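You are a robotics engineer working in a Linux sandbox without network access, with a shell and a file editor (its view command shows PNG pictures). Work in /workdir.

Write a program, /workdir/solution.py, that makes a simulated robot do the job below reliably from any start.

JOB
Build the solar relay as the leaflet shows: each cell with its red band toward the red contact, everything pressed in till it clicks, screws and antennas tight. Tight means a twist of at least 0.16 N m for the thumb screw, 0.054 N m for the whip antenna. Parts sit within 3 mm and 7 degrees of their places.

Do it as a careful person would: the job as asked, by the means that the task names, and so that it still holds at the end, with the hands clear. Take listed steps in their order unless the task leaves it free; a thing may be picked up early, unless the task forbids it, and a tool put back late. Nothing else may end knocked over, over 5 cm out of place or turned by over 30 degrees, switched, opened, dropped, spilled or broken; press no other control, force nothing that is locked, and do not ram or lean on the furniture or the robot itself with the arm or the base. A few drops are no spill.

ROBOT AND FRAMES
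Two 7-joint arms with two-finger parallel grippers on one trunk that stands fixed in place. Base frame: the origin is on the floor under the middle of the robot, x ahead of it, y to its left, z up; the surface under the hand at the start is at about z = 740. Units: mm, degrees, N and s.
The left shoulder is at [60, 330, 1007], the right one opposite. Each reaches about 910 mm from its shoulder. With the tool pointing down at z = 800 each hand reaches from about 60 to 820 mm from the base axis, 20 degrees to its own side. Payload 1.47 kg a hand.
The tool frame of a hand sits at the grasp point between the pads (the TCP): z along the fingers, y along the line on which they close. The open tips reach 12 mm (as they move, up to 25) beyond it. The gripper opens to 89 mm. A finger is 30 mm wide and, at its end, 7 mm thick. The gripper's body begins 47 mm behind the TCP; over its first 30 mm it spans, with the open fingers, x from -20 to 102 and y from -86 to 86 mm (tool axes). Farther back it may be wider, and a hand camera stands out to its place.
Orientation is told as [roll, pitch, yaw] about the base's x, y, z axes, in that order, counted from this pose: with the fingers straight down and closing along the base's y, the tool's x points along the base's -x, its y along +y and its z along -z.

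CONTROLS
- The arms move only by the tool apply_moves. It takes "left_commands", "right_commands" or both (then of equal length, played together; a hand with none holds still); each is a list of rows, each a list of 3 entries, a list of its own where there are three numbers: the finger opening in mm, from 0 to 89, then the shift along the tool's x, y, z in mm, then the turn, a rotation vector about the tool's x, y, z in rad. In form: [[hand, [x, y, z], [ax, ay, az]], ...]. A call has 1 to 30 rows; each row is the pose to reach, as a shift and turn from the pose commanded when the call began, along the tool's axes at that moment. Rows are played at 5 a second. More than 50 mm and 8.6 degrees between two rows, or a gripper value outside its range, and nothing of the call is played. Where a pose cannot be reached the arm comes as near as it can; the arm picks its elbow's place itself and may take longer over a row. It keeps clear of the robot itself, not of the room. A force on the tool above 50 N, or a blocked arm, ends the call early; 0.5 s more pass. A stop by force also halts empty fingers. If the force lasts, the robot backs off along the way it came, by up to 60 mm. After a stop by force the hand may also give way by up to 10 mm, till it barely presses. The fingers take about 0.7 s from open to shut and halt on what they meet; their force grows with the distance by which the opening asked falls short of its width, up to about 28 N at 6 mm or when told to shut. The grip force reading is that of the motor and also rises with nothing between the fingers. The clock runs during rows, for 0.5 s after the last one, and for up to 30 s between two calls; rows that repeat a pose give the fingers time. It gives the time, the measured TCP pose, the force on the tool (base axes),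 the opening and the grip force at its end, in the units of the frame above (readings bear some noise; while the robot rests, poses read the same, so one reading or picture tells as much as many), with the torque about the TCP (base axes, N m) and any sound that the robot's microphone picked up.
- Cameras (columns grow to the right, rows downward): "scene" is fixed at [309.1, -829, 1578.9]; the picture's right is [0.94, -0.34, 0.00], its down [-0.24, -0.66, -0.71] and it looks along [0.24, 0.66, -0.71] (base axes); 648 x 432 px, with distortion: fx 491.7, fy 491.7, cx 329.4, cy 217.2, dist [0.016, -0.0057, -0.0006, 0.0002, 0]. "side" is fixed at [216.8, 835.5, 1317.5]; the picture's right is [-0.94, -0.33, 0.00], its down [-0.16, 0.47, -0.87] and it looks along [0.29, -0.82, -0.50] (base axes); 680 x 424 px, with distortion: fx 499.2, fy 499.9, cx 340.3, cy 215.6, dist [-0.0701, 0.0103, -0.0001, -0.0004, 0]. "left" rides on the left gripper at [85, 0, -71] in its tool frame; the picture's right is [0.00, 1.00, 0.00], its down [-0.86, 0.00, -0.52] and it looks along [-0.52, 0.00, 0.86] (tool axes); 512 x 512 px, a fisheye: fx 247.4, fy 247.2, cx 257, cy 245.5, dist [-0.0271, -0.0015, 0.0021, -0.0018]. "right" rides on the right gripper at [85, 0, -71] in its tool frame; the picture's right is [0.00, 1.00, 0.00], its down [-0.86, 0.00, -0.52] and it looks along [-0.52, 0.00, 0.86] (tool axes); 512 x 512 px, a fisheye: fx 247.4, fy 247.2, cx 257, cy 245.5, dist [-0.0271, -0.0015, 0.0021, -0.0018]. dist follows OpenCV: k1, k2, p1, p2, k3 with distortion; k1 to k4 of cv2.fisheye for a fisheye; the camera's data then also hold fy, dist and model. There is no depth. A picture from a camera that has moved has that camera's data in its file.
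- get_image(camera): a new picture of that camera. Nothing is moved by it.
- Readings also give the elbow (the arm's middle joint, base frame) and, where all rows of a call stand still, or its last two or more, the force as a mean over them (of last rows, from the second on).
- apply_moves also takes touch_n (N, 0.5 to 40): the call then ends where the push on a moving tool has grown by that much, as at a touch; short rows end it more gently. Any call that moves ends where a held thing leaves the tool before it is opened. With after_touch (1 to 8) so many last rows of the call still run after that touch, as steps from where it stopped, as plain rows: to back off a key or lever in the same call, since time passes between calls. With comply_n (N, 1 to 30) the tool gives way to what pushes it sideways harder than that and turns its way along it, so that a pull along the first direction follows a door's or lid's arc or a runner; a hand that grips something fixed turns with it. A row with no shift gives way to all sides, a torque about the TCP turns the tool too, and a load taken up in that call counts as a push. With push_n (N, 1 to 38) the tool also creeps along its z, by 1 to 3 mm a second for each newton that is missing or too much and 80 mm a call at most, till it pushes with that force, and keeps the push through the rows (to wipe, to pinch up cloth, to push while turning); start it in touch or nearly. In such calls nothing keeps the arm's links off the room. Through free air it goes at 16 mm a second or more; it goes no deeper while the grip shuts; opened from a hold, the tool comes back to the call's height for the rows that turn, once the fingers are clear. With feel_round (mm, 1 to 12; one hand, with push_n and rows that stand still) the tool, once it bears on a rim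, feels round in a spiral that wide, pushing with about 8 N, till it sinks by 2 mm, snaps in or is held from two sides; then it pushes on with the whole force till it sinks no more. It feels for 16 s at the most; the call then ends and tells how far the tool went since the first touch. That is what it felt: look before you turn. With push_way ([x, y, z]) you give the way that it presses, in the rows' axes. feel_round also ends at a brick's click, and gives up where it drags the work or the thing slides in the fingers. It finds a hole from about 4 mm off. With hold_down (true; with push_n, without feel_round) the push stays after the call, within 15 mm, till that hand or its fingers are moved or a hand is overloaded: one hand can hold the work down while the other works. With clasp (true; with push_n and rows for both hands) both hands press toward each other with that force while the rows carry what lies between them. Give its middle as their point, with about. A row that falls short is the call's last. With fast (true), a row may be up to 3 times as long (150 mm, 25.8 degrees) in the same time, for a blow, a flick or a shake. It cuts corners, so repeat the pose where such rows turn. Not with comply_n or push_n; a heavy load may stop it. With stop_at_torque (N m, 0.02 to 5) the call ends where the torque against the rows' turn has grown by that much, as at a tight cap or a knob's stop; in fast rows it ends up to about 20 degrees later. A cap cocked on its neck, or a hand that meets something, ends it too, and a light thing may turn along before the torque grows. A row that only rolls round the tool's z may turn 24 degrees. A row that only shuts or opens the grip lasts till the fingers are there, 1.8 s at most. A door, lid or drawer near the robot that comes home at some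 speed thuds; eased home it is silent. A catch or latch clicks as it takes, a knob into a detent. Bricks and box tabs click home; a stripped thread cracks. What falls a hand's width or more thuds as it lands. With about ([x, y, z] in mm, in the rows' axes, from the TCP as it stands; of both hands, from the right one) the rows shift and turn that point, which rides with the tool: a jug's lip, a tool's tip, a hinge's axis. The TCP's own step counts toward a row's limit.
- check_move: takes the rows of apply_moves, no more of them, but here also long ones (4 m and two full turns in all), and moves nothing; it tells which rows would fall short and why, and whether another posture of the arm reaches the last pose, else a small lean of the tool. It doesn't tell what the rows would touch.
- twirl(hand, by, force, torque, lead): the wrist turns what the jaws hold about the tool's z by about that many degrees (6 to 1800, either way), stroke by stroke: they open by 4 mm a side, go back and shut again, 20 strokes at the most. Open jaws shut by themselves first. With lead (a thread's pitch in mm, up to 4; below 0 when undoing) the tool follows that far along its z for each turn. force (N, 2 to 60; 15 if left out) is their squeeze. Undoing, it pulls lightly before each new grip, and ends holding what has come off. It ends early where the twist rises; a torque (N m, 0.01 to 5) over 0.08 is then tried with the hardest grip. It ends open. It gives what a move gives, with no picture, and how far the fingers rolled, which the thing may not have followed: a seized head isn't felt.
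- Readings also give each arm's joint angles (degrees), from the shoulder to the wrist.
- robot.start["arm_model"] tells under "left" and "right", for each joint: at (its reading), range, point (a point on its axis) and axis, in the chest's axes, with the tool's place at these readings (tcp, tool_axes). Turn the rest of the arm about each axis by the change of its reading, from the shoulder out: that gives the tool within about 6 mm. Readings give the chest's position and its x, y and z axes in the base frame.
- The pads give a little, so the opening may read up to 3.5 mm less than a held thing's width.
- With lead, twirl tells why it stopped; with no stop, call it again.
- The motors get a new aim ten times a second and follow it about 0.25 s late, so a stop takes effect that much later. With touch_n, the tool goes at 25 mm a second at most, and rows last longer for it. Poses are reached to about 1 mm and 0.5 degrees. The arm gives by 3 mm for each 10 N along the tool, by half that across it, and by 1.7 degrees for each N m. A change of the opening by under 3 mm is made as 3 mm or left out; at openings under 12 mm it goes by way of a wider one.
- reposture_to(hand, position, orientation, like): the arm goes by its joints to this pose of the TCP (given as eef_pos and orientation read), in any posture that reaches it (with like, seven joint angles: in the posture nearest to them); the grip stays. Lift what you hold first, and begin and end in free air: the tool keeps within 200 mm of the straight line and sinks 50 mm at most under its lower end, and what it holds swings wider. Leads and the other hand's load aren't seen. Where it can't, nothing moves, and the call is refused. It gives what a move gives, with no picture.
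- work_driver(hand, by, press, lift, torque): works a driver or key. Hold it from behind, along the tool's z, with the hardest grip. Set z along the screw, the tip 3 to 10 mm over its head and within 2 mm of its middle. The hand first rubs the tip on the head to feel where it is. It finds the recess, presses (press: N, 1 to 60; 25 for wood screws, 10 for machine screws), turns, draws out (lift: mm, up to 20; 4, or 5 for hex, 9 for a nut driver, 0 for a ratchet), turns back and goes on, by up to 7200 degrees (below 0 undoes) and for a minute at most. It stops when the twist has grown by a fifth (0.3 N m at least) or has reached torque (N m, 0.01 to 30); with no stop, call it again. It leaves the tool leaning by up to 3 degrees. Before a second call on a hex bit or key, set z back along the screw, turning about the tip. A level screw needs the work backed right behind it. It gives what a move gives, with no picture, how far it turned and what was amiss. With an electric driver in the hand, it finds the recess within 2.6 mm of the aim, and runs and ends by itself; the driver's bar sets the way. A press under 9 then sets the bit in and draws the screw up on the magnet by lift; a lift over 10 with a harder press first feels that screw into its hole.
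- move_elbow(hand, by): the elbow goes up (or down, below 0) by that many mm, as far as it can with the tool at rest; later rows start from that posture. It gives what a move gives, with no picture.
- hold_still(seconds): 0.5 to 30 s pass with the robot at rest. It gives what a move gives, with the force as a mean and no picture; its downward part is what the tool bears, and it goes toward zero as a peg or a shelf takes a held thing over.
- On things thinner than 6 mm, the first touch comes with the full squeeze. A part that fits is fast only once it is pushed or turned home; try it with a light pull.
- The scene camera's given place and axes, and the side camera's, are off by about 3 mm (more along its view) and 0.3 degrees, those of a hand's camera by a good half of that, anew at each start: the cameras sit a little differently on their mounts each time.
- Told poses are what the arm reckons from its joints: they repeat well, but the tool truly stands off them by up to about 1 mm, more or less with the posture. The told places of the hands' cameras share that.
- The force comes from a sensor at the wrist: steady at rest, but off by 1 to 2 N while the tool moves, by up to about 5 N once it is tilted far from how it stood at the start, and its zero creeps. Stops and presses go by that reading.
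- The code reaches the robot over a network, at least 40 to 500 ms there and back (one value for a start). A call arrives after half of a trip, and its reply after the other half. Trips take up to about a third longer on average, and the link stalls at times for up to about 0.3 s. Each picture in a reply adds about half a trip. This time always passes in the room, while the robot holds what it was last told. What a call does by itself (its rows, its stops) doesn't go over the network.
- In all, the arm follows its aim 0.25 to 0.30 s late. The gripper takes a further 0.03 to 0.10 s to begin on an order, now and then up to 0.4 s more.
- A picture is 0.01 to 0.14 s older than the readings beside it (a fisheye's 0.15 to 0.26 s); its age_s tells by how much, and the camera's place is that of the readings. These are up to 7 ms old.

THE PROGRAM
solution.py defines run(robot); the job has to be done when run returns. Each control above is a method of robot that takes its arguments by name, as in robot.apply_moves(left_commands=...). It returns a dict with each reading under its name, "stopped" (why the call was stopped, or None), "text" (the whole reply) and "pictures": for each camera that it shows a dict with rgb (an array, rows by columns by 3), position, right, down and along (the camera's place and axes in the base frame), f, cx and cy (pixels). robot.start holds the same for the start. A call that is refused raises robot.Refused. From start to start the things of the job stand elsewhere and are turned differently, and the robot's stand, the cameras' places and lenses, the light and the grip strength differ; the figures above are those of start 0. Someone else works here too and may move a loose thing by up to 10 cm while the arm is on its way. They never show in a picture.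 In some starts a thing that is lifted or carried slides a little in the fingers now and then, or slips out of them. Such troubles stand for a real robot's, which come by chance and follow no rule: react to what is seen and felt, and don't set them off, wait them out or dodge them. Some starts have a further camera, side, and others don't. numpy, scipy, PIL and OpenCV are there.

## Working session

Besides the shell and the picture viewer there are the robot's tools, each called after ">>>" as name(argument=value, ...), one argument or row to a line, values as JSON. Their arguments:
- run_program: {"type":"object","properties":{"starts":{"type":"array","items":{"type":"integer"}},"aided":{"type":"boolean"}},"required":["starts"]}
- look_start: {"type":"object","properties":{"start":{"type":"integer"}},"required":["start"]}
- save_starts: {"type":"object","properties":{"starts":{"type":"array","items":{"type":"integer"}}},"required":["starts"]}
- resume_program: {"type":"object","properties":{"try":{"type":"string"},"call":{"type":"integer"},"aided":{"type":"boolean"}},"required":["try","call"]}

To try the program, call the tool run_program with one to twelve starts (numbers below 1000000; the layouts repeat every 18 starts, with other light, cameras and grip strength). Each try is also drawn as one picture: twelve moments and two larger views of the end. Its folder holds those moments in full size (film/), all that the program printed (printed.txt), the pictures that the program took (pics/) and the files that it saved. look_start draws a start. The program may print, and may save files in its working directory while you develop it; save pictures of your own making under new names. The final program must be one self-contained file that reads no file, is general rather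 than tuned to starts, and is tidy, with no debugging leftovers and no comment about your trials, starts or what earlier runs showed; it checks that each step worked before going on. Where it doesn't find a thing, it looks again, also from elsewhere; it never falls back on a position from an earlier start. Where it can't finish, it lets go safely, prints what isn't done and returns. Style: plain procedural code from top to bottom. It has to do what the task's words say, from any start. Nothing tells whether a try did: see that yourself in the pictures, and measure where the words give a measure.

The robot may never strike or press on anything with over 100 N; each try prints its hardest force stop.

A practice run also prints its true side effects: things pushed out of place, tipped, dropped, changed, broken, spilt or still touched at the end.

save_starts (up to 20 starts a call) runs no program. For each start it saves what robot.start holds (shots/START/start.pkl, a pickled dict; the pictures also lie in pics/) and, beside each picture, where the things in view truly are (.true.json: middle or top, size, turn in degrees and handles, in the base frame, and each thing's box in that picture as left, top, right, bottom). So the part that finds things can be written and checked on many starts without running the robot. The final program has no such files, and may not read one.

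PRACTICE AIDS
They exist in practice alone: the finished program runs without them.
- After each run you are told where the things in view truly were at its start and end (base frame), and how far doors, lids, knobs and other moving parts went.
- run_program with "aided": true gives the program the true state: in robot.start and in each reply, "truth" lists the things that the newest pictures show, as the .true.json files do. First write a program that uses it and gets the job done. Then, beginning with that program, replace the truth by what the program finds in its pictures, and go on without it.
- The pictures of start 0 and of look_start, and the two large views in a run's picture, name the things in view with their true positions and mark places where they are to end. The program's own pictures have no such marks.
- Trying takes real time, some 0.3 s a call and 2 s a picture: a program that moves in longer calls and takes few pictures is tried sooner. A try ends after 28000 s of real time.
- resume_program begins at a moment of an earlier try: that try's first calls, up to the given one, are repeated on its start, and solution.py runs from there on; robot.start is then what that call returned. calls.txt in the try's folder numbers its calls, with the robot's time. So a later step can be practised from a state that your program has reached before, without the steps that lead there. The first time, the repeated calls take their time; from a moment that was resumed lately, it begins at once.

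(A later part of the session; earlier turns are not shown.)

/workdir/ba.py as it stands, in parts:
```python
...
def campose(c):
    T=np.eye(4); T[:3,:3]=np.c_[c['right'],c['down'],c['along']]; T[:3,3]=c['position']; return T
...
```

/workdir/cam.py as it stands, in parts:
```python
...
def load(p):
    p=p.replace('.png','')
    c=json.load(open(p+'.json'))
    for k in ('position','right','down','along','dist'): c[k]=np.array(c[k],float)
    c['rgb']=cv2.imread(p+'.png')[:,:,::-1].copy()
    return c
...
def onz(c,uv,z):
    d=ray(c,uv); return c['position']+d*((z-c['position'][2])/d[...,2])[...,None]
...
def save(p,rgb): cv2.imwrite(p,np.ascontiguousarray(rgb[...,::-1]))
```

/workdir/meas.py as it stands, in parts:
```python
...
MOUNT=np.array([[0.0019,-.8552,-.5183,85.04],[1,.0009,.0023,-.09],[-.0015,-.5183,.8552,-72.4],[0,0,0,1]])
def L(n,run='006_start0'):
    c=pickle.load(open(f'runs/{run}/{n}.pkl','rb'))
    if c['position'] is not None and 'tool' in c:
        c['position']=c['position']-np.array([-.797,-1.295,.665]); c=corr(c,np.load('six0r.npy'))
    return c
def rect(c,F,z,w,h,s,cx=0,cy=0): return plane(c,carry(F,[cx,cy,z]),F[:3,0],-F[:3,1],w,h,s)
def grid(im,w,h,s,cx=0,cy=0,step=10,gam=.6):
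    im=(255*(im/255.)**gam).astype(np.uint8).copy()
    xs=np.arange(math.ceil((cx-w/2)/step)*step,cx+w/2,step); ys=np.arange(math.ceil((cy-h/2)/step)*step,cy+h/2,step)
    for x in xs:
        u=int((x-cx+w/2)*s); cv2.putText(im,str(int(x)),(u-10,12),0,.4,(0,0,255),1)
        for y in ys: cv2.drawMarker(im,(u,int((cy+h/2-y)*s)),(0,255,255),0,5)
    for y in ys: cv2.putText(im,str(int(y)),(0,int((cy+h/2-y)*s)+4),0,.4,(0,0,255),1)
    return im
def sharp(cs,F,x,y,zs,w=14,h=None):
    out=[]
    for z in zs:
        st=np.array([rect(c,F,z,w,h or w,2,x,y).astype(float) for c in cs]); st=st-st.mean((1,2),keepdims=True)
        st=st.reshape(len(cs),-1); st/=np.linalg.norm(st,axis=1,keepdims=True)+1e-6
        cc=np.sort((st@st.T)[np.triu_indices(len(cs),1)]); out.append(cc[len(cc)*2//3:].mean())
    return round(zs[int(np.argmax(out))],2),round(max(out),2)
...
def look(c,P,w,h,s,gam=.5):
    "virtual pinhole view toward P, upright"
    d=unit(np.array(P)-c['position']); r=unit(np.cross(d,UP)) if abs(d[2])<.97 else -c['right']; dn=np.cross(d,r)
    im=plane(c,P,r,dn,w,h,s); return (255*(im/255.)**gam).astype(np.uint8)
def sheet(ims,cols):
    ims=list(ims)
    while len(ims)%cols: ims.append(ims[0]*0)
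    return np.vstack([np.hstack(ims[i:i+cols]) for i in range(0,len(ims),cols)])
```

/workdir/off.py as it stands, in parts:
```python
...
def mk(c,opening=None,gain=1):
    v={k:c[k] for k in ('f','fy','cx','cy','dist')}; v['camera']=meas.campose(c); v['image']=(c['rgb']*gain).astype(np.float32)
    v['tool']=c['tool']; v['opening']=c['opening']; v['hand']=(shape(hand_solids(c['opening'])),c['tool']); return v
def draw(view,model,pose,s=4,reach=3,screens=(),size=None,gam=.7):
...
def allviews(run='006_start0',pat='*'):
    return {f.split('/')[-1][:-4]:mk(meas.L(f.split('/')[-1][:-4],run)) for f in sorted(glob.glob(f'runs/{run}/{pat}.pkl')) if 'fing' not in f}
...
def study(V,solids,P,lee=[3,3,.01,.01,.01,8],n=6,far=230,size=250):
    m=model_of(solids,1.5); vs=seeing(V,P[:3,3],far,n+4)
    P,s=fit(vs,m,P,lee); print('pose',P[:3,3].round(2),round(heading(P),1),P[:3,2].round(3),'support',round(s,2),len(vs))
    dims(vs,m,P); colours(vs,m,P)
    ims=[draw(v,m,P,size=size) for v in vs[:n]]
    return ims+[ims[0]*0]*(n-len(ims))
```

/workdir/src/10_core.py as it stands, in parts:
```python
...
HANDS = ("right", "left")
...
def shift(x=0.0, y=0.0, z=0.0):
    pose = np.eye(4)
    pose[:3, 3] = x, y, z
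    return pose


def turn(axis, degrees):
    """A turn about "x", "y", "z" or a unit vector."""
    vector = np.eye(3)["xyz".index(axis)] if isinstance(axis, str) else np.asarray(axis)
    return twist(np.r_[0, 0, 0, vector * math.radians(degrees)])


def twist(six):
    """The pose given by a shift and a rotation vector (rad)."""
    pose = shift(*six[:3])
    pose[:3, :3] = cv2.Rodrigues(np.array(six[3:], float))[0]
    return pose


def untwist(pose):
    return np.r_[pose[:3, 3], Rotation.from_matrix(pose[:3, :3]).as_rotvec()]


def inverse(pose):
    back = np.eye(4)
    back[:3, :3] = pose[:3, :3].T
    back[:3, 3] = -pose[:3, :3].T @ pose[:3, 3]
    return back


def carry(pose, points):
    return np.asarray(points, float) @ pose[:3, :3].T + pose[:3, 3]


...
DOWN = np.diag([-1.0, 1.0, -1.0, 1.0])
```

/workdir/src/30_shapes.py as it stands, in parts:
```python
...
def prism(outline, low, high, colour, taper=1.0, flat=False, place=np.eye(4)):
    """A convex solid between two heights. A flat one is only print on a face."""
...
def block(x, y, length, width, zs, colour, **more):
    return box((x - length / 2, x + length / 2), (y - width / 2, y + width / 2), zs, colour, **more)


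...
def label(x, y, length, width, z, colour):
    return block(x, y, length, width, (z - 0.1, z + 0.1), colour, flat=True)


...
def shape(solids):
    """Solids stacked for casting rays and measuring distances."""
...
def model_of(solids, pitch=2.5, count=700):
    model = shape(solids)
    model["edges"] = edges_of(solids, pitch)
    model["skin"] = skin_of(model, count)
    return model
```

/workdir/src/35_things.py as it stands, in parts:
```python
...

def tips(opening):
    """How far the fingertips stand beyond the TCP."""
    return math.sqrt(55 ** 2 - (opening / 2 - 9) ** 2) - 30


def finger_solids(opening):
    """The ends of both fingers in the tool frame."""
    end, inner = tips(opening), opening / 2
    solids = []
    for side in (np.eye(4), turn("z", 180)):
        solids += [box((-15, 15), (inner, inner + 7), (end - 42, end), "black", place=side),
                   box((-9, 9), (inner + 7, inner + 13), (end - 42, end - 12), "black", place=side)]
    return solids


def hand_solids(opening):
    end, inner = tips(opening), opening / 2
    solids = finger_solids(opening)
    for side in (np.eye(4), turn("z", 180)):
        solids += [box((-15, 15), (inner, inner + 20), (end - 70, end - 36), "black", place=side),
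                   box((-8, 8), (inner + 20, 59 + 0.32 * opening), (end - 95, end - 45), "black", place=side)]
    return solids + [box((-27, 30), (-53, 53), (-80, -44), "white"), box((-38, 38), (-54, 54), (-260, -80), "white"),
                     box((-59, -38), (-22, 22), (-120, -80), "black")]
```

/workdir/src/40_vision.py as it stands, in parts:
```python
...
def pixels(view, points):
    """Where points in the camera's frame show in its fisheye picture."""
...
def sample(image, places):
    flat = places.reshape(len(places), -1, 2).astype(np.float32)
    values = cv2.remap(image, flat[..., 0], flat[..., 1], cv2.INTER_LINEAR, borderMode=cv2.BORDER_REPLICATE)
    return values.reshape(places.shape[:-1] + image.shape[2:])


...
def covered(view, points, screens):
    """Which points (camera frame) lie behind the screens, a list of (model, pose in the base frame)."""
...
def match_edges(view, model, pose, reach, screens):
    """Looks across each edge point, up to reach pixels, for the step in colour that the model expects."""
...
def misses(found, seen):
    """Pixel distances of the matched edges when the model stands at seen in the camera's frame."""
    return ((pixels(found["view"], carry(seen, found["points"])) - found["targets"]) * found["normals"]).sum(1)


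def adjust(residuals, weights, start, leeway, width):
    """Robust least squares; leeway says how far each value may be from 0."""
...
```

View /workdir/v/a.png

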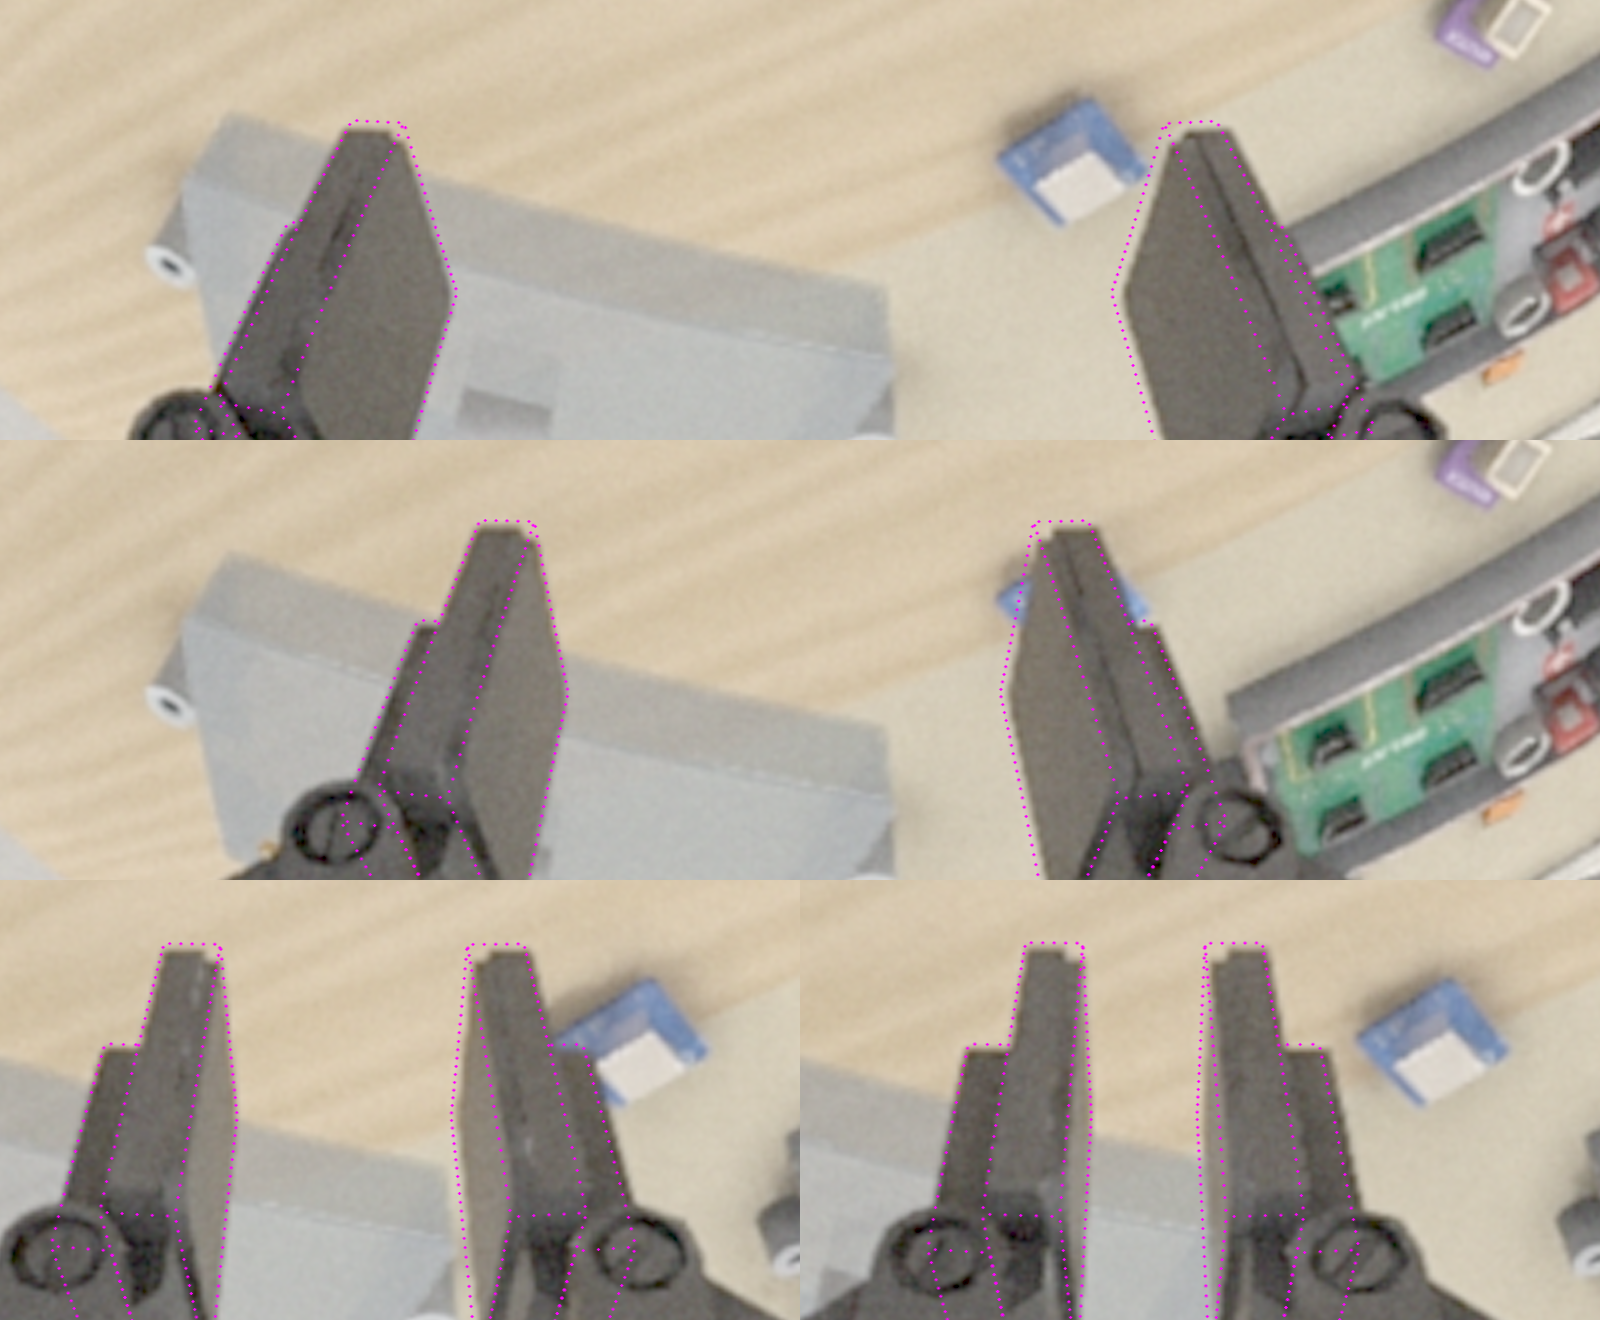

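```bash
cd /workdir && cat > t.py <<'E'
from off import *
def plate(half,r,top,end,y0,y1,side):
    a=np.radians([0,30,60,90]); o=[(-half,top),(half,top)]+[(half-r+r*math.cos(t),end-r+r*math.sin(t)) for t in a]+[(-half+r-r*math.sin(t),end-r+r*math.cos(t)) for t in a]
    return prism(o,-y1,-y0,'black',place=side@turn('x',90))
def fs(w,p):
    half,r,dz,di,th,pad,ins,rw,rt,rz,k=p
    end,inner=tips(w)+dz,w/2*(1+k/100)+di; out=[]
    for side in (np.eye(4),turn('z',180)):
        out+=[plate(half,r,end-34,end,inner+pad,inner+th,side),plate(half-ins,r-ins,end-34,end-ins,inner,inner+pad,side),box((-rw,rw),(inner+th,inner+rt),(end-30,end-rz),'black',place=side)]
    return out
none=(shape([box((0,1),(0,1),(-999,-998),'black')]),np.eye(4))
V=[]
for n in (89,60,30,15):
    c=meas.L(f'fing{n}'); v=mk(c); v['hand']=none; V.append(v); print(np.round(untwist(inverse(MOUNT)@inverse(c['tool'])@v['camera']),4)); v['camera']=meas.MOUNT
p=np.array([15,5,0,0,7,1.8,1,9,13,12,0.]); six=np.zeros(6)
for it in range(4):
    F=[]
    for v in V:
        v['camera']=meas.MOUNT@twist(six); m=model_of(fs(v['opening'],p),1.5,10); f=match_edges(v,m,np.eye(4),3 if it<2 else 1.5,[])
        f['weights']*=(f['before']<0)|(f['after']<0); f['weights']*=f['places'][:,1]<335
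        # barycentric handle: nearest edge parameter
        f['idx']=np.array([np.argmin(np.abs(m['edges'][:,:3]-q).sum(1)) for q in f['points']]); f['n']=len(m['edges']); F.append(f)
        C=np.array([np.r_[s['foot'],s['top']] for s in m['solids'] if len(s['foot'])==10]); 
        W=[]
        for q,so in zip(f['points'],f['solid']):
            c=np.r_[m['solids'][so]['foot'],m['solids'][so]['top']]; d=np.linalg.norm(c-q,axis=1); L=np.linalg.norm(c[:,None]-c[None],axis=2); e=d[:,None]+d[None]-L+1e3*np.eye(len(c)); i,j=np.unravel_index(e.argmin(),e.shape); W.append((so,i,j,d[i]/L[i,j]))
        f['W']=W
    def res(x):
        out=[]
        for f,v in zip(F,V):
            so=[np.r_[s['foot'],s['top']] for s in fs(v['opening'],p+x[:11])]
            g=dict(f,points=np.array([so[s][i]*(1-t)+so[s][j]*t for s,i,j,t in f['W']])); out.append(misses(g,inverse(meas.MOUNT@twist(six+x[11:]))))
        return np.concatenate(out)
    w=np.concatenate([f['weights'] for f in F]); x=adjust(res,w,np.zeros(17),np.r_[[.5]*10,.01,.1,.1,.1,[.0005]*3],1); p+=x[:11]; six+=x[11:]
    print(p.round(2),six[:3].round(2),np.degrees(six[3:]).round(2),np.sqrt((w*res(x)**2).sum()/w.sum()))
E
python t.py
```

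```text
[ 2.8530e-01  5.3930e-01 -1.2239e+00 -3.0000e-04  2.3000e-03 -5.0000e-04]
[ 2.8520e-01  5.3940e-01 -1.2239e+00 -2.0000e-04  2.3000e-03 -5.0000e-04]
[ 2.8530e-01  5.3930e-01 -1.2238e+00 -3.0000e-04  2.3000e-03 -5.0000e-04]
[ 2.8520e-01  5.3920e-01 -1.2238e+00 -3.0000e-04  2.2000e-03 -4.0000e-04]
[15.86  4.69 -0.23  0.21  6.7   1.76  1.4   8.31 13.43 12.3   0.  ] [-0.07 -0.    0.01] [ 0.   -0.01  0.01] 0.9864022488442729
[16.02  4.56 -0.3   0.22  6.63  1.83  1.42  8.05 13.58 12.13 -0.  ] [-0.07 -0.01  0.01] [ 0.   -0.01  0.01] 0.5857189462929667
[16.04  4.48 -0.33  0.22  6.61  1.87  1.41  7.94 13.62 11.96 -0.  ] [-0.07 -0.01  0.01] [ 0.   -0.01  0.01] 0.2991365323879989
[16.04  4.43 -0.36  0.21  6.62  1.92  1.41  7.86 13.67 11.83 -0.  ] [-0.07 -0.01  0.01] [ 0.   -0.01  0.01] 0.3045927815721565
```

```bash
cd /workdir && python - <<'E'
s=open('src/35_things.py').read()
a=s.index('def tips'); 
s=s[:a]+'''def tips(opening):
    """How far the fingertips stand beyond the TCP."""
    return math.sqrt(55 ** 2 - (opening / 2 - 9) ** 2) - 30.3


def finger_solids(opening):
    """The ends of both fingers in the tool frame: pad, plate and rib."""
    end, inner = tips(opening), opening / 2 + 0.2
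    bends = np.radians([0, 30, 60, 90])
    solids = []
    for side in (np.eye(4), turn("z", 180)):
        for radius, ys in ((3.1, (-inner - 1.9, -inner)), (4.5, (-inner - 6.6, -inner - 1.9))):
            corner = np.c_[11.5 + radius * np.cos(bends), end - 4.5 + radius * np.sin(bends)]
            half = np.r_[[(11.5 + radius, end - 34)], corner]
            solids.append(prism(np.r_[half, half[::-1] * [-1, 1]], *ys, "black", place=side @ turn("x", 90)))
        solids.append(box((-8, 8), (inner + 6.6, inner + 13.6), (end - 34, end - 12), "black", place=side))
    return solids


def hand_solids(opening):
    """The rest of the gripper, without its camera."""
    end, inner = tips(opening), opening / 2
    solids = []
    for side in (np.eye(4), turn("z", 180)):
        solids += [box((-16, 16), (inner, inner + 21), (end - 70, end - 32), "black", place=side),
                   box((-10, 10), (inner + 20, 59 + 0.32 * opening), (end - 95, end - 45), "black", place=side)]
    return solids + [box((-27, 30), (-53, 53), (-80, -44), "white"), box((-38, 38), (-54, 54), (-260, -80), "white"),
                     box((-59, -38), (-22, 22), (-120, -80), "black")]
'''
open('src/35_things.py','w').write(s)
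E
sed -i "s/shape(hand_solids(c\['opening'\]))/shape(finger_solids(c['opening'])+hand_solids(c['opening']))/" off.py
cat > t.py <<'E'
from off import *
def tool(r,hand):
    T=shift(*r[hand+'_eef_pos']); T[:3,:3]=Rotation.from_euler('xyz',r[hand+'_orientation'],degrees=True).as_matrix(); return T@DOWN
out=[]; ims=[]
for s in range(18):
    r=pickle.load(open(f'shots/{s}/start.pkl','rb'))
    for h in HANDS:
        c=dict(r['pictures'][h]); 
        for k in ('position','right','down','along'): c[k]=np.array(c[k])
        told=inverse(tool(r,h))@meas.campose(c); w=r[h+'_opening']
        v={k:c[k] for k in ('f','fy','cx','cy','dist')}; v.update(camera=MOUNT,image=c['rgb'].astype(np.float32),hand=(shape(hand_solids(w)),np.eye(4)))
        m=model_of(finger_solids(w),1.5,10)
        P,sup=fit([v],m,np.eye(4),[3,3,3,1,1,1],(12,8,5,3,2,1.5))
        M=inverse(P)@MOUNT; f=lambda M:np.r_[M[:3,3]-MOUNT[:3,3],np.degrees(untwist(M@inverse(MOUNT))[3:])]
        out.append(np.r_[f(M),f(told)]); print(s,h,round(sup,2),out[-1][:6].round(2),out[-1][6:].round(2))
o=np.array(out); print(o.mean(0).round(2),o.std(0).round(2),[np.corrcoef(o[:,k],o[:,k+6])[0,1].round(2) for k in range(6)])
E
python t.py
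```

```text
0 right 0.76 [-0.07 -0.05 -1.04 -0.07 -0.21 -0.02] [ 0.9  -1.3  -0.6  -0.04 -0.02  0.09]
0 left 0.79 [ 1.9  -0.03 -0.   -0.18  0.   -0.12] [ 0.2  -0.45  0.3  -0.05 -0.02  0.01]
1 right 0.79 [ 1.38 -0.79  0.86 -0.07 -0.01 -0.12] [ 1.1   0.1   0.   -0.08  0.05 -0.03]
1 left 0.81 [ 1.68  0.69 -0.6  -0.21 -0.23 -0.18] [ 0.58 -0.05  0.45 -0.07  0.09 -0.01]
2 right 0.7 [-0.81 -0.28  1.58 -0.08  0.1   0.03] [ 1.6  -0.8  -0.5   0.05 -0.08  0.12]
2 left 0.8 [ 1.21  0.72 -3.53 -0.1   0.07 -0.26] [ 0.7  -0.4   0.8   0.02 -0.12  0.01]
3 right 0.66 [ 2.74  0.99 -3.33 -0.03  0.17 -0.08] [ 0.78  0.75 -0.25 -0.02 -0.01  0.03]
3 left 0.84 [ 0.94  0.64 -2.77 -0.19 -0.27 -0.15] [ 0.7   0.2   0.3   0.   -0.01  0.01]
4 right 0.78 [ 0.11 -0.02 -0.02 -0.08 -0.27 -0.01] [ 0.28 -1.2  -0.25 -0.04  0.03 -0.04]
4 left 0.79 [-0.97  0.92 -2.05 -0.    0.09 -0.37] [ 0.2  -0.5   0.8  -0.03 -0.04 -0.03]
5 right 0.71 [-1.98  1.09  1.88 -0.11 -0.09 -0.18] [-1.   -1.25 -0.3   0.09  0.02  0.03]
5 left 0.74 [-1.55 -0.68 -0.03 -0.16 -0.04  0.12] [-0.2  -0.8   0.7   0.08  0.02 -0.03]
6 right 0.82 [ 0.87  0.24 -1.03 -0.12 -0.13 -0.22] [-0.9  -0.75 -0.4   0.01 -0.03 -0.08]
6 left 0.83 [ 1.91  0.28 -2.19 -0.02 -0.22 -0.23] [-0.5  -0.08  0.4   0.03  0.   -0.  ]
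7 right 0.79 [-0.82  1.05  0.33 -0.09 -0.12 -0.01] [-1.3   0.6  -0.3   0.01  0.01  0.04]
7 left 0.82 [-0.09 -1.5   0.56 -0.12 -0.07 -0.05] [-0.6   0.25  0.3   0.02  0.02 -0.05]
8 right 0.84 [ 0.34 -0.49 -1.45 -0.2  -0.08 -0.15] [-0.7  -1.07 -0.3   0.08 -0.14 -0.07]
8 left 0.81 [ 0.56 -0.72 -1.02 -0.61 -0.04 -0.01] [-0.7  -0.5   0.4   0.07 -0.05 -0.05]
9 right 0.82 [-0.66 -0.59  0.67 -0.02 -0.05 -0.04] [ 1.2   0.8  -0.6  -0.1  -0.07 -0.01]
9 left 0.77 [-2.84  0.52 -0.73 -0.62 -0.08  0.21] [ 0.9   0.65  0.7  -0.1  -0.05 -0.05]
10 right 0.66 [-2.28  1.99  2.88  0.16  0.39  0.03] [-1.12  0.85 -0.15  0.04  0.05 -0.09]
10 left 0.71 [ 1.19 -1.38 -1.77 -0.05  0.16 -0.08] [-0.4   0.6   0.5  -0.01  0.02 -0.04]
11 right 0.78 [ 0.81  1.01 -0.3  -0.07 -0.18  0.07] [-0.3  -0.5   0.2  -0.02 -0.05  0.08]
11 left 0.81 [ 1.66 -1.4   0.35 -0.17 -0.07 -0.01] [ 0.18 -0.3   0.25  0.01 -0.    0.07]
12 right 0.78 [-2.53  0.95  2.86  0.02  0.13  0.08] [ 0.48  1.45 -0.75 -0.03 -0.02 -0.02]
12 left 0.8 [ 2.22 -1.5  -1.75 -0.26  0.03 -0.17] [ 0.4   0.8   0.7  -0.05 -0.05 -0.02]
13 right 0.83 [ 2.   -1.09 -1.68  0.01  0.03  0.03] [ 1.28  0.05 -0.25 -0.03 -0.09  0.02]
13 left 0.84 [ 1.11 -0.07  0.1   0.02 -0.12 -0.23] [ 0.48  0.3   0.55 -0.11 -0.1   0.01]
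14 right 0.74 [ 1.97  0.88 -2.47 -0.08  0.04  0.14] [-0.97  1.25 -0.55  0.02 -0.1  -0.02]
14 left 0.69 [ 0.1   1.12 -1.72  0.16  0.03 -0.17] [-0.42  0.6   0.75  0.04 -0.04 -0.05]
15 right 0.7 [-0.64  0.7   1.33 -0.21  0.08 -0.25] [-1.5  -0.08 -0.5  -0.05 -0.11  0.01]
15 left 0.71 [ 0.56 -0.76 -1.12  0.14  0.07 -0.08] [-0.5  -0.22  0.4   0.02 -0.09 -0.06]
16 right 0.74 [1.01 1.52 0.76 0.19 0.16 0.01] [ 0.67 -1.55 -0.25  0.05  0.05  0.08]
16 left 0.83 [ 2.45  0.45 -2.73 -0.38 -0.06  0.14] [ 0.2  -0.85  1.    0.01 -0.    0.07]
17 right 0.8 [ 0.39  0.56 -0.06 -0.06 -0.16 -0.01] [ 1.53  0.57 -0.25 -0.02 -0.05  0.03]
17 left 0.72 [-3.12  0.33  4.45 -0.13 -0.15  0.  ] [ 0.8   0.2   0.9  -0.01  0.    0.06]
[ 0.3   0.15 -0.41 -0.11 -0.03 -0.07  0.11 -0.07  0.12 -0.01 -0.03  0.  ] [1.54 0.9  1.78 0.17 0.14 0.13 0.82 0.75 0.5  0.05 0.05 0.05] [np.float64(0.1), np.float64(0.05), np.float64(-0.28), np.float64(0.08), np.float64(-0.08), np.float64(0.22)]
```

```bash
cd /workdir && ls runs/007_start0/film | head -30; head -30 runs/007_start0/calls.txt | cut -c1-200; cat > t.py <<'E'
from off import *
V=allviews()
G=np.array([(x,y,740) for x in range(620,780,4) for y in range(-650,350,4)],float)
for k,v in list(V.items())[::3]:
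    P=carry(inverse(v['camera']),G); u=pixels(v,P); r=np.hypot(*(u-255).T); m=(r<240)&(np.linalg.norm(P,axis=1)<400); m[m]=~covered(v,P[m],[v['hand']])
    if m.sum()<200: continue
    c=sample(v['image'],u[m]); r=r[m]; ok=(c[:,0]>c[:,2]*1.2)&(c[:,1]>100)
    print(k,[np.median(c[ok&(r>a)&(r<b)],0).round().astype(int).tolist() for a,b in ((0,100),(100,170),(170,210),(210,240)) if (ok&(r>a)&(r<b)).sum()>30])
r=pickle.load(open('shots/0/start.pkl','rb')); print(r['arm_model']['right']['range'], r['text'][-600:])
E
python t.py
```

```text
00_0s.png
01_20s.png
02_47s.png
03_69s.png
04_94s.png
05_114s.png
06_145s.png
07_174s.png
08_221s.png
09_262s.png
10_327s.png
11_370s.png
1 3.5 s reposture_to
2 7.2 s reposture_to
3 9.6 s apply_moves
4 11.4 s apply_moves
5 14.1 s reposture_to
6 15.9 s apply_moves
7 18.5 s apply_moves
8 20.1 s apply_moves
9 21.4 s apply_moves
10 23.1 s apply_moves
11 25.0 s reposture_to
12 26.4 s apply_moves
13 26.9 s get_image
14 27.6 s get_image
15 30.8 s apply_moves
16 31.3 s get_image
17 34.1 s apply_moves
18 34.6 s get_image
19 37.2 s apply_moves
20 40.0 s reposture_to
21 42.3 s apply_moves
22 44.5 s apply_moves
23 46.8 s apply_moves
24 48.4 s apply_moves
25 49.6 s apply_moves
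26 50.8 s apply_moves
27 54.5 s reposture_to
28 56.4 s apply_moves
29 59.1 s apply_moves
30 60.8 s apply_moves
case0 [[153, 139, 109], [149, 136, 108], [158, 144, 115], [160, 147, 118]]
case11 [[151, 136, 108], [146, 133, 105], [147, 135, 107], [146, 134, 106]]
case14 [[169, 155, 125], [164, 149, 119], [146, 132, 104], [152, 138, 108]]
case17 [[133, 120, 97], [143, 130, 103], [141, 129, 103], [120, 108, 86]]
case4 [[146, 131, 106], [151, 137, 109], [154, 141, 112]]
case7 [[153, 140, 111]]
fuse1 [[143, 130, 102], [146, 132, 104], [146, 133, 104], [146, 133, 104]]
lid1 [[175, 160, 130], [170, 155, 125], [168, 154, 124], [174, 159, 128]]
lid7 [[177, 162, 131], [175, 160, 130], [178, 163, 133], [179, 164, 133]]
pos2 [[149, 136, 110], [155, 141, 114], [162, 147, 118], [160, 146, 117]]
rack2 [[170, 155, 125], [164, 150, 120], [152, 138, 110], [153, 140, 111]]
radio2 [[171, 155, 126], [155, 142, 114], [165, 150, 121]]
sens0 [[127, 114, 89], [146, 133, 105], [151, 138, 110], [164, 151, 121]]
[[-175.0, 175.0], [-116.0, 118.0], [-175.0, 175.0], [-3.0, 181.0], [-175.0, 175.0], [-95.0, 178.0], [-175.0, 175.0]] , -0.1]
left_force: [0.0, 0.0, 0.2]
left_torque: [-0.01, 0.01, 0.0]
left_opening: 88.8
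left_gripper_force: 0.0
left_joint angles: [38.0, -20.6, -16.0, 127.6, -5.9, 72.3, -155.3]
left_elbow: [25.3, 375.9, 1299.0]
right_eef_pos: [442.0, -137.1, 1038.8]
right_orientation: [0.0, 0.0, 0.0]
right_force: [0.0, 0.0, 0.1]
right_torque: [0.0, 0.0, 0.0]
right_opening: 88.8
right_gripper_force: 0.1
right_joint angles: [83.4, -16.4, -50.1, 115.4, -12.9, 75.6, -142.2]
right_elbow: [94.1, -385.2, 1298.1]
chest position: [0.1, 0.1, 1007.0]
chest axes: [[1.0, -0.0002, 0.0], [0.0002, 1.0, 0.0], [0.0, 0.0, 1.0]]
```

```bash
cd /workdir && cat > t.py <<'E'
from off import *
ims=[]
for n in ('pan0','pan1','pan3','pan4'):
    try: c=pickle.load(open(f'runs/007_start0/{n}.pkl','rb'))
    except: continue
    print(c['position']); ims.append(meas.look(c,[680,85,755],130,100,3))
cs=[meas.L(n) for n in ('case12','case17','case15','case16')]
for c in cs: ims.append(meas.look(c,[680,85,755],130,100,3))
for n in ('keep_own','keep_0','keep_1','keep_2'):
    c=pickle.load(open(f'runs/007_start0/{n}.pkl','rb')); ims.append(cv2.resize(c['rgb'][50:350,60:450],(390,300)))
save('v/a.png',sheet(ims,4))
cs=[pickle.load(open(f'runs/007_start0/pan{k}.pkl','rb')) for k in range(5)]
print(meas.sharp(cs,shift(0,0,740),680,85,np.arange(6,34,.5),40))
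import json
for s in range(18):
    T=json.load(open(f'shots/{s}/pics/000_scene.true.json'))['things']; c=[t for t in T if t['name']=='relay case'][0]
    C=shift(*c['centre'])@turn('z',c['yaw']); P=carry(C,[(-103,-20,0),(103,-20,0),(-74,40,0),(74,40,0),(66,-26,0),(-49,-48,0)])
    print(s,c['centre'][:2],c['yaw'],np.hypot(P[:,0]-60,P[:,1]+330).round(),np.hypot(P[:,0]-60,P[:,1]-330).min().round())
E
python t.py
```

```text
[668.4  66.  887.7]
[689.7  66.4 887.7]
[610.2  26.6 840.7]
[634.3 162.1 842. ]
(np.float64(28.0), np.float64(0.49))
0 [579.0, -105.0] -91.0 [599. 512. 635. 578. 517. 546.] 601.0
1 [429.0, -157.0] 22.0 [304. 510. 339. 485. 473. 359.] 556.0
2 [627.0, -243.0] 89.0 [585. 619. 526. 552. 613. 615.] 726.0
3 [448.0, -171.0] 84.0 [401. 492. 352. 428. 476. 443.] 553.0
4 [479.0, -176.0] -42.0 [389. 487. 455. 518. 460. 382.] 559.0
5 [567.0, -179.0] -85.0 [540. 498. 587. 559. 494. 495.] 629.0
6 [608.0, -204.0] -88.0 [572. 532. 619. 593. 528. 528.] 679.0
7 [603.0, -202.0] -97.0 [584. 511. 624. 576. 513. 534.] 685.0
8 [660.0, -274.0] -178.0 [707. 502. 676. 528. 539. 656.] 769.0
9 [504.0, -182.0] 179.0 [572. 381. 528. 385. 417. 531.] 597.0
10 [476.0, -280.0] -160.0 [517. 314. 501. 360. 349. 459.] 699.0
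11 [532.0, -164.0] -8.0 [401. 586. 458. 584. 550. 435.] 601.0
12 [558.0, -170.0] -173.0 [628. 427. 591. 444. 465. 581.] 630.0
13 [613.0, -164.0] 92.0 [580. 630. 524. 563. 622. 614.] 662.0
14 [516.0, -215.0] 169.0 [573. 390. 525. 386. 425. 536.] 620.0
15 [582.0, -165.0] -90.0 [569. 506. 611. 569. 506. 520.] 637.0
16 [458.0, -69.0] 168.0 [566. 427. 506. 396. 453. 545.] 468.0
17 [625.0, -308.0] 175.0 [670. 467. 636. 488. 504. 621.] 766.0
```

View /workdir/v/a.png

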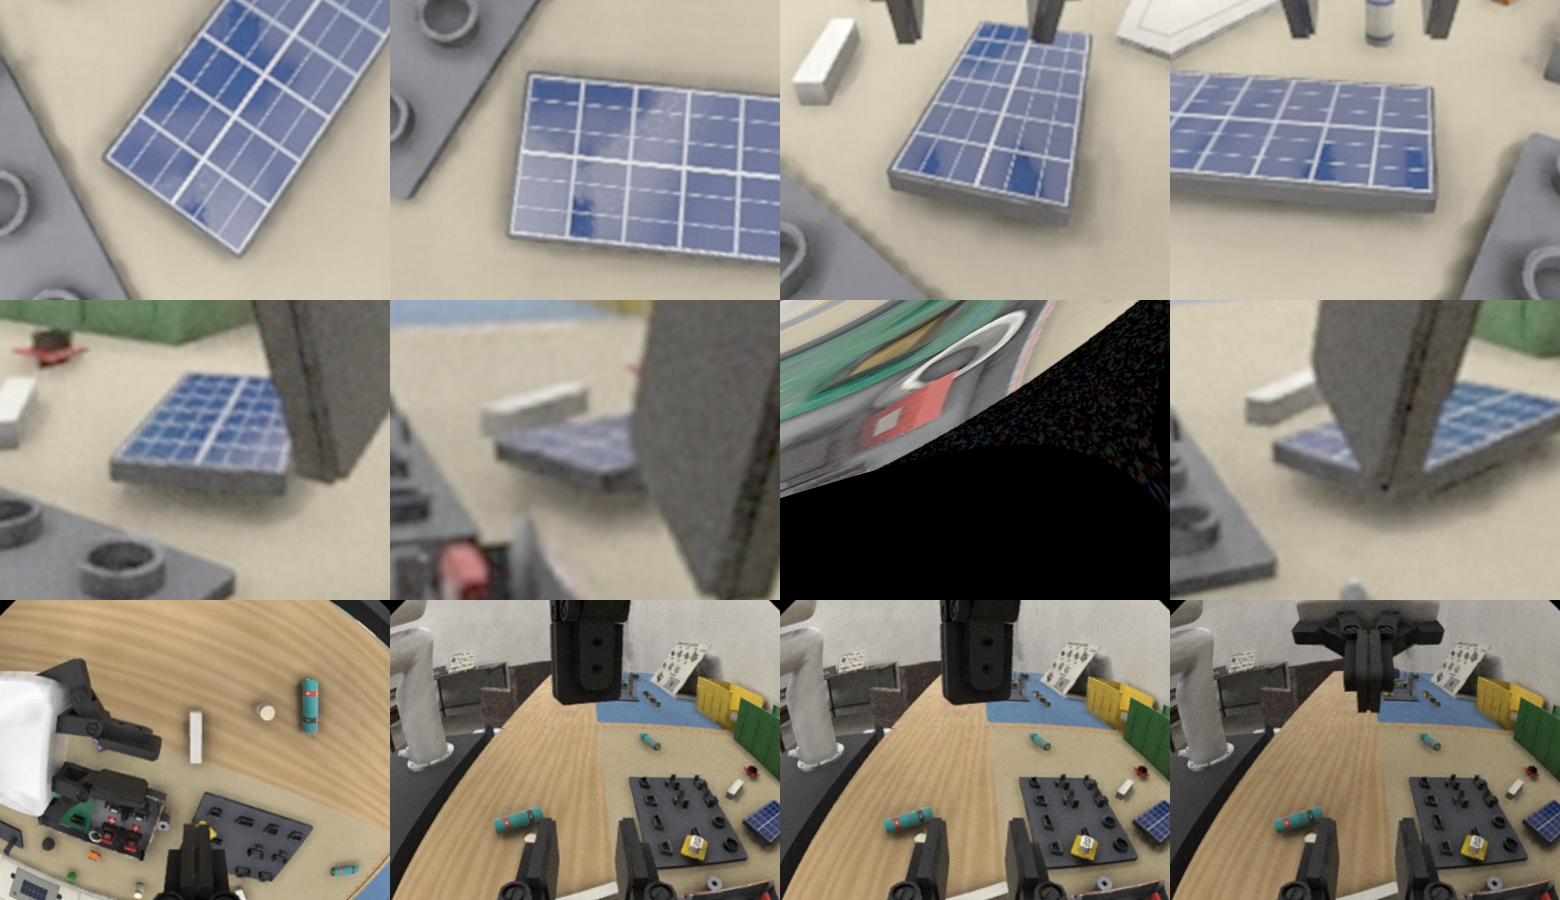

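```bash
cd /workdir && cat > t.py <<'E'
from off import *
import cam
cs=[pickle.load(open(f'runs/007_start0/pan{k}.pkl','rb')) for k in range(5)]
V={}
for k,c in enumerate(cs):
    v=mk(c); v['camera']=c['tool']@shift(1.9,0,0)@MOUNT; V[k]=v
uv=[[(231,92),(312,150),(207,279),(142,242)],[(622,99),(815,102),(803,196),(625,186)]]
print(cam.onz(cs[1],np.array(uv[1])-[512,0],760).round(1)); print(cam.onz(cs[0],np.array(uv[0]),760).round(1))
P=cam.onz(cs[1],np.array(uv[1])-[512,0],760); h=np.degrees(np.arctan2(*(P[1]-P[0])[1::-1])); print(h)
S=[block(0,0,30,24,(0,12),'black'),block(0,0,110,56,(12,20),'slate'),label(0,0,107,53,20,'navy')]
m=model_of(S); Q,s=fit(list(V.values()),m,shift(*P.mean(0)[:2],740)@turn('z',h),[5,5,5,.01,.01,3],(16,10,6,3,2)); print(Q[:3,3],s)
ims=study(V,S,Q,[3,3,3,.01,.01,3],n=4,size=380)
ims+=[meas.grid(meas.rect(cs[1],Q,20,126,126,3.016),126,126,3.016)]*4
save('v/a.png',sheet(ims,4))
E
python t.py
```

```text
[[769.5  92.1 760. ]
 [673.1  49.8 760. ]
 [650.8  96.7 760. ]
 [747.6 140.9 760. ]]
[[674.   50.1 760. ]
 [653.3  97.  760. ]
 [749.6 138.8 760. ]
 [770.5  93.1 760. ]]
-156.25756691266423
[712.03690885  94.10937479 737.16161076] 0.40918448982997535
pose [712.04  94.09 737.23] -155.7 [-0. -0.  1.] support 0.42 5
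 1 slate  mid   -0.3   -0.1 size 111.8  56.7 z  14.2  19.1 | d [-1.2 -0.4  2.2  0.6  0.3 -0.9] w 497
 2 navy   mid    0.1    0.2 size 105.3  51.2 z  19.9  20.0 | d [ 1.   1.1  0.  -0.7 -0.7 -0.1] w 287
    slate 87 [[45, 43, 40], [68, 66, 64], [115, 115, 119]] fit 0.59
    navy 676 [[45, 54, 89], [63, 69, 100], [115, 120, 141]] fit 0.65
```

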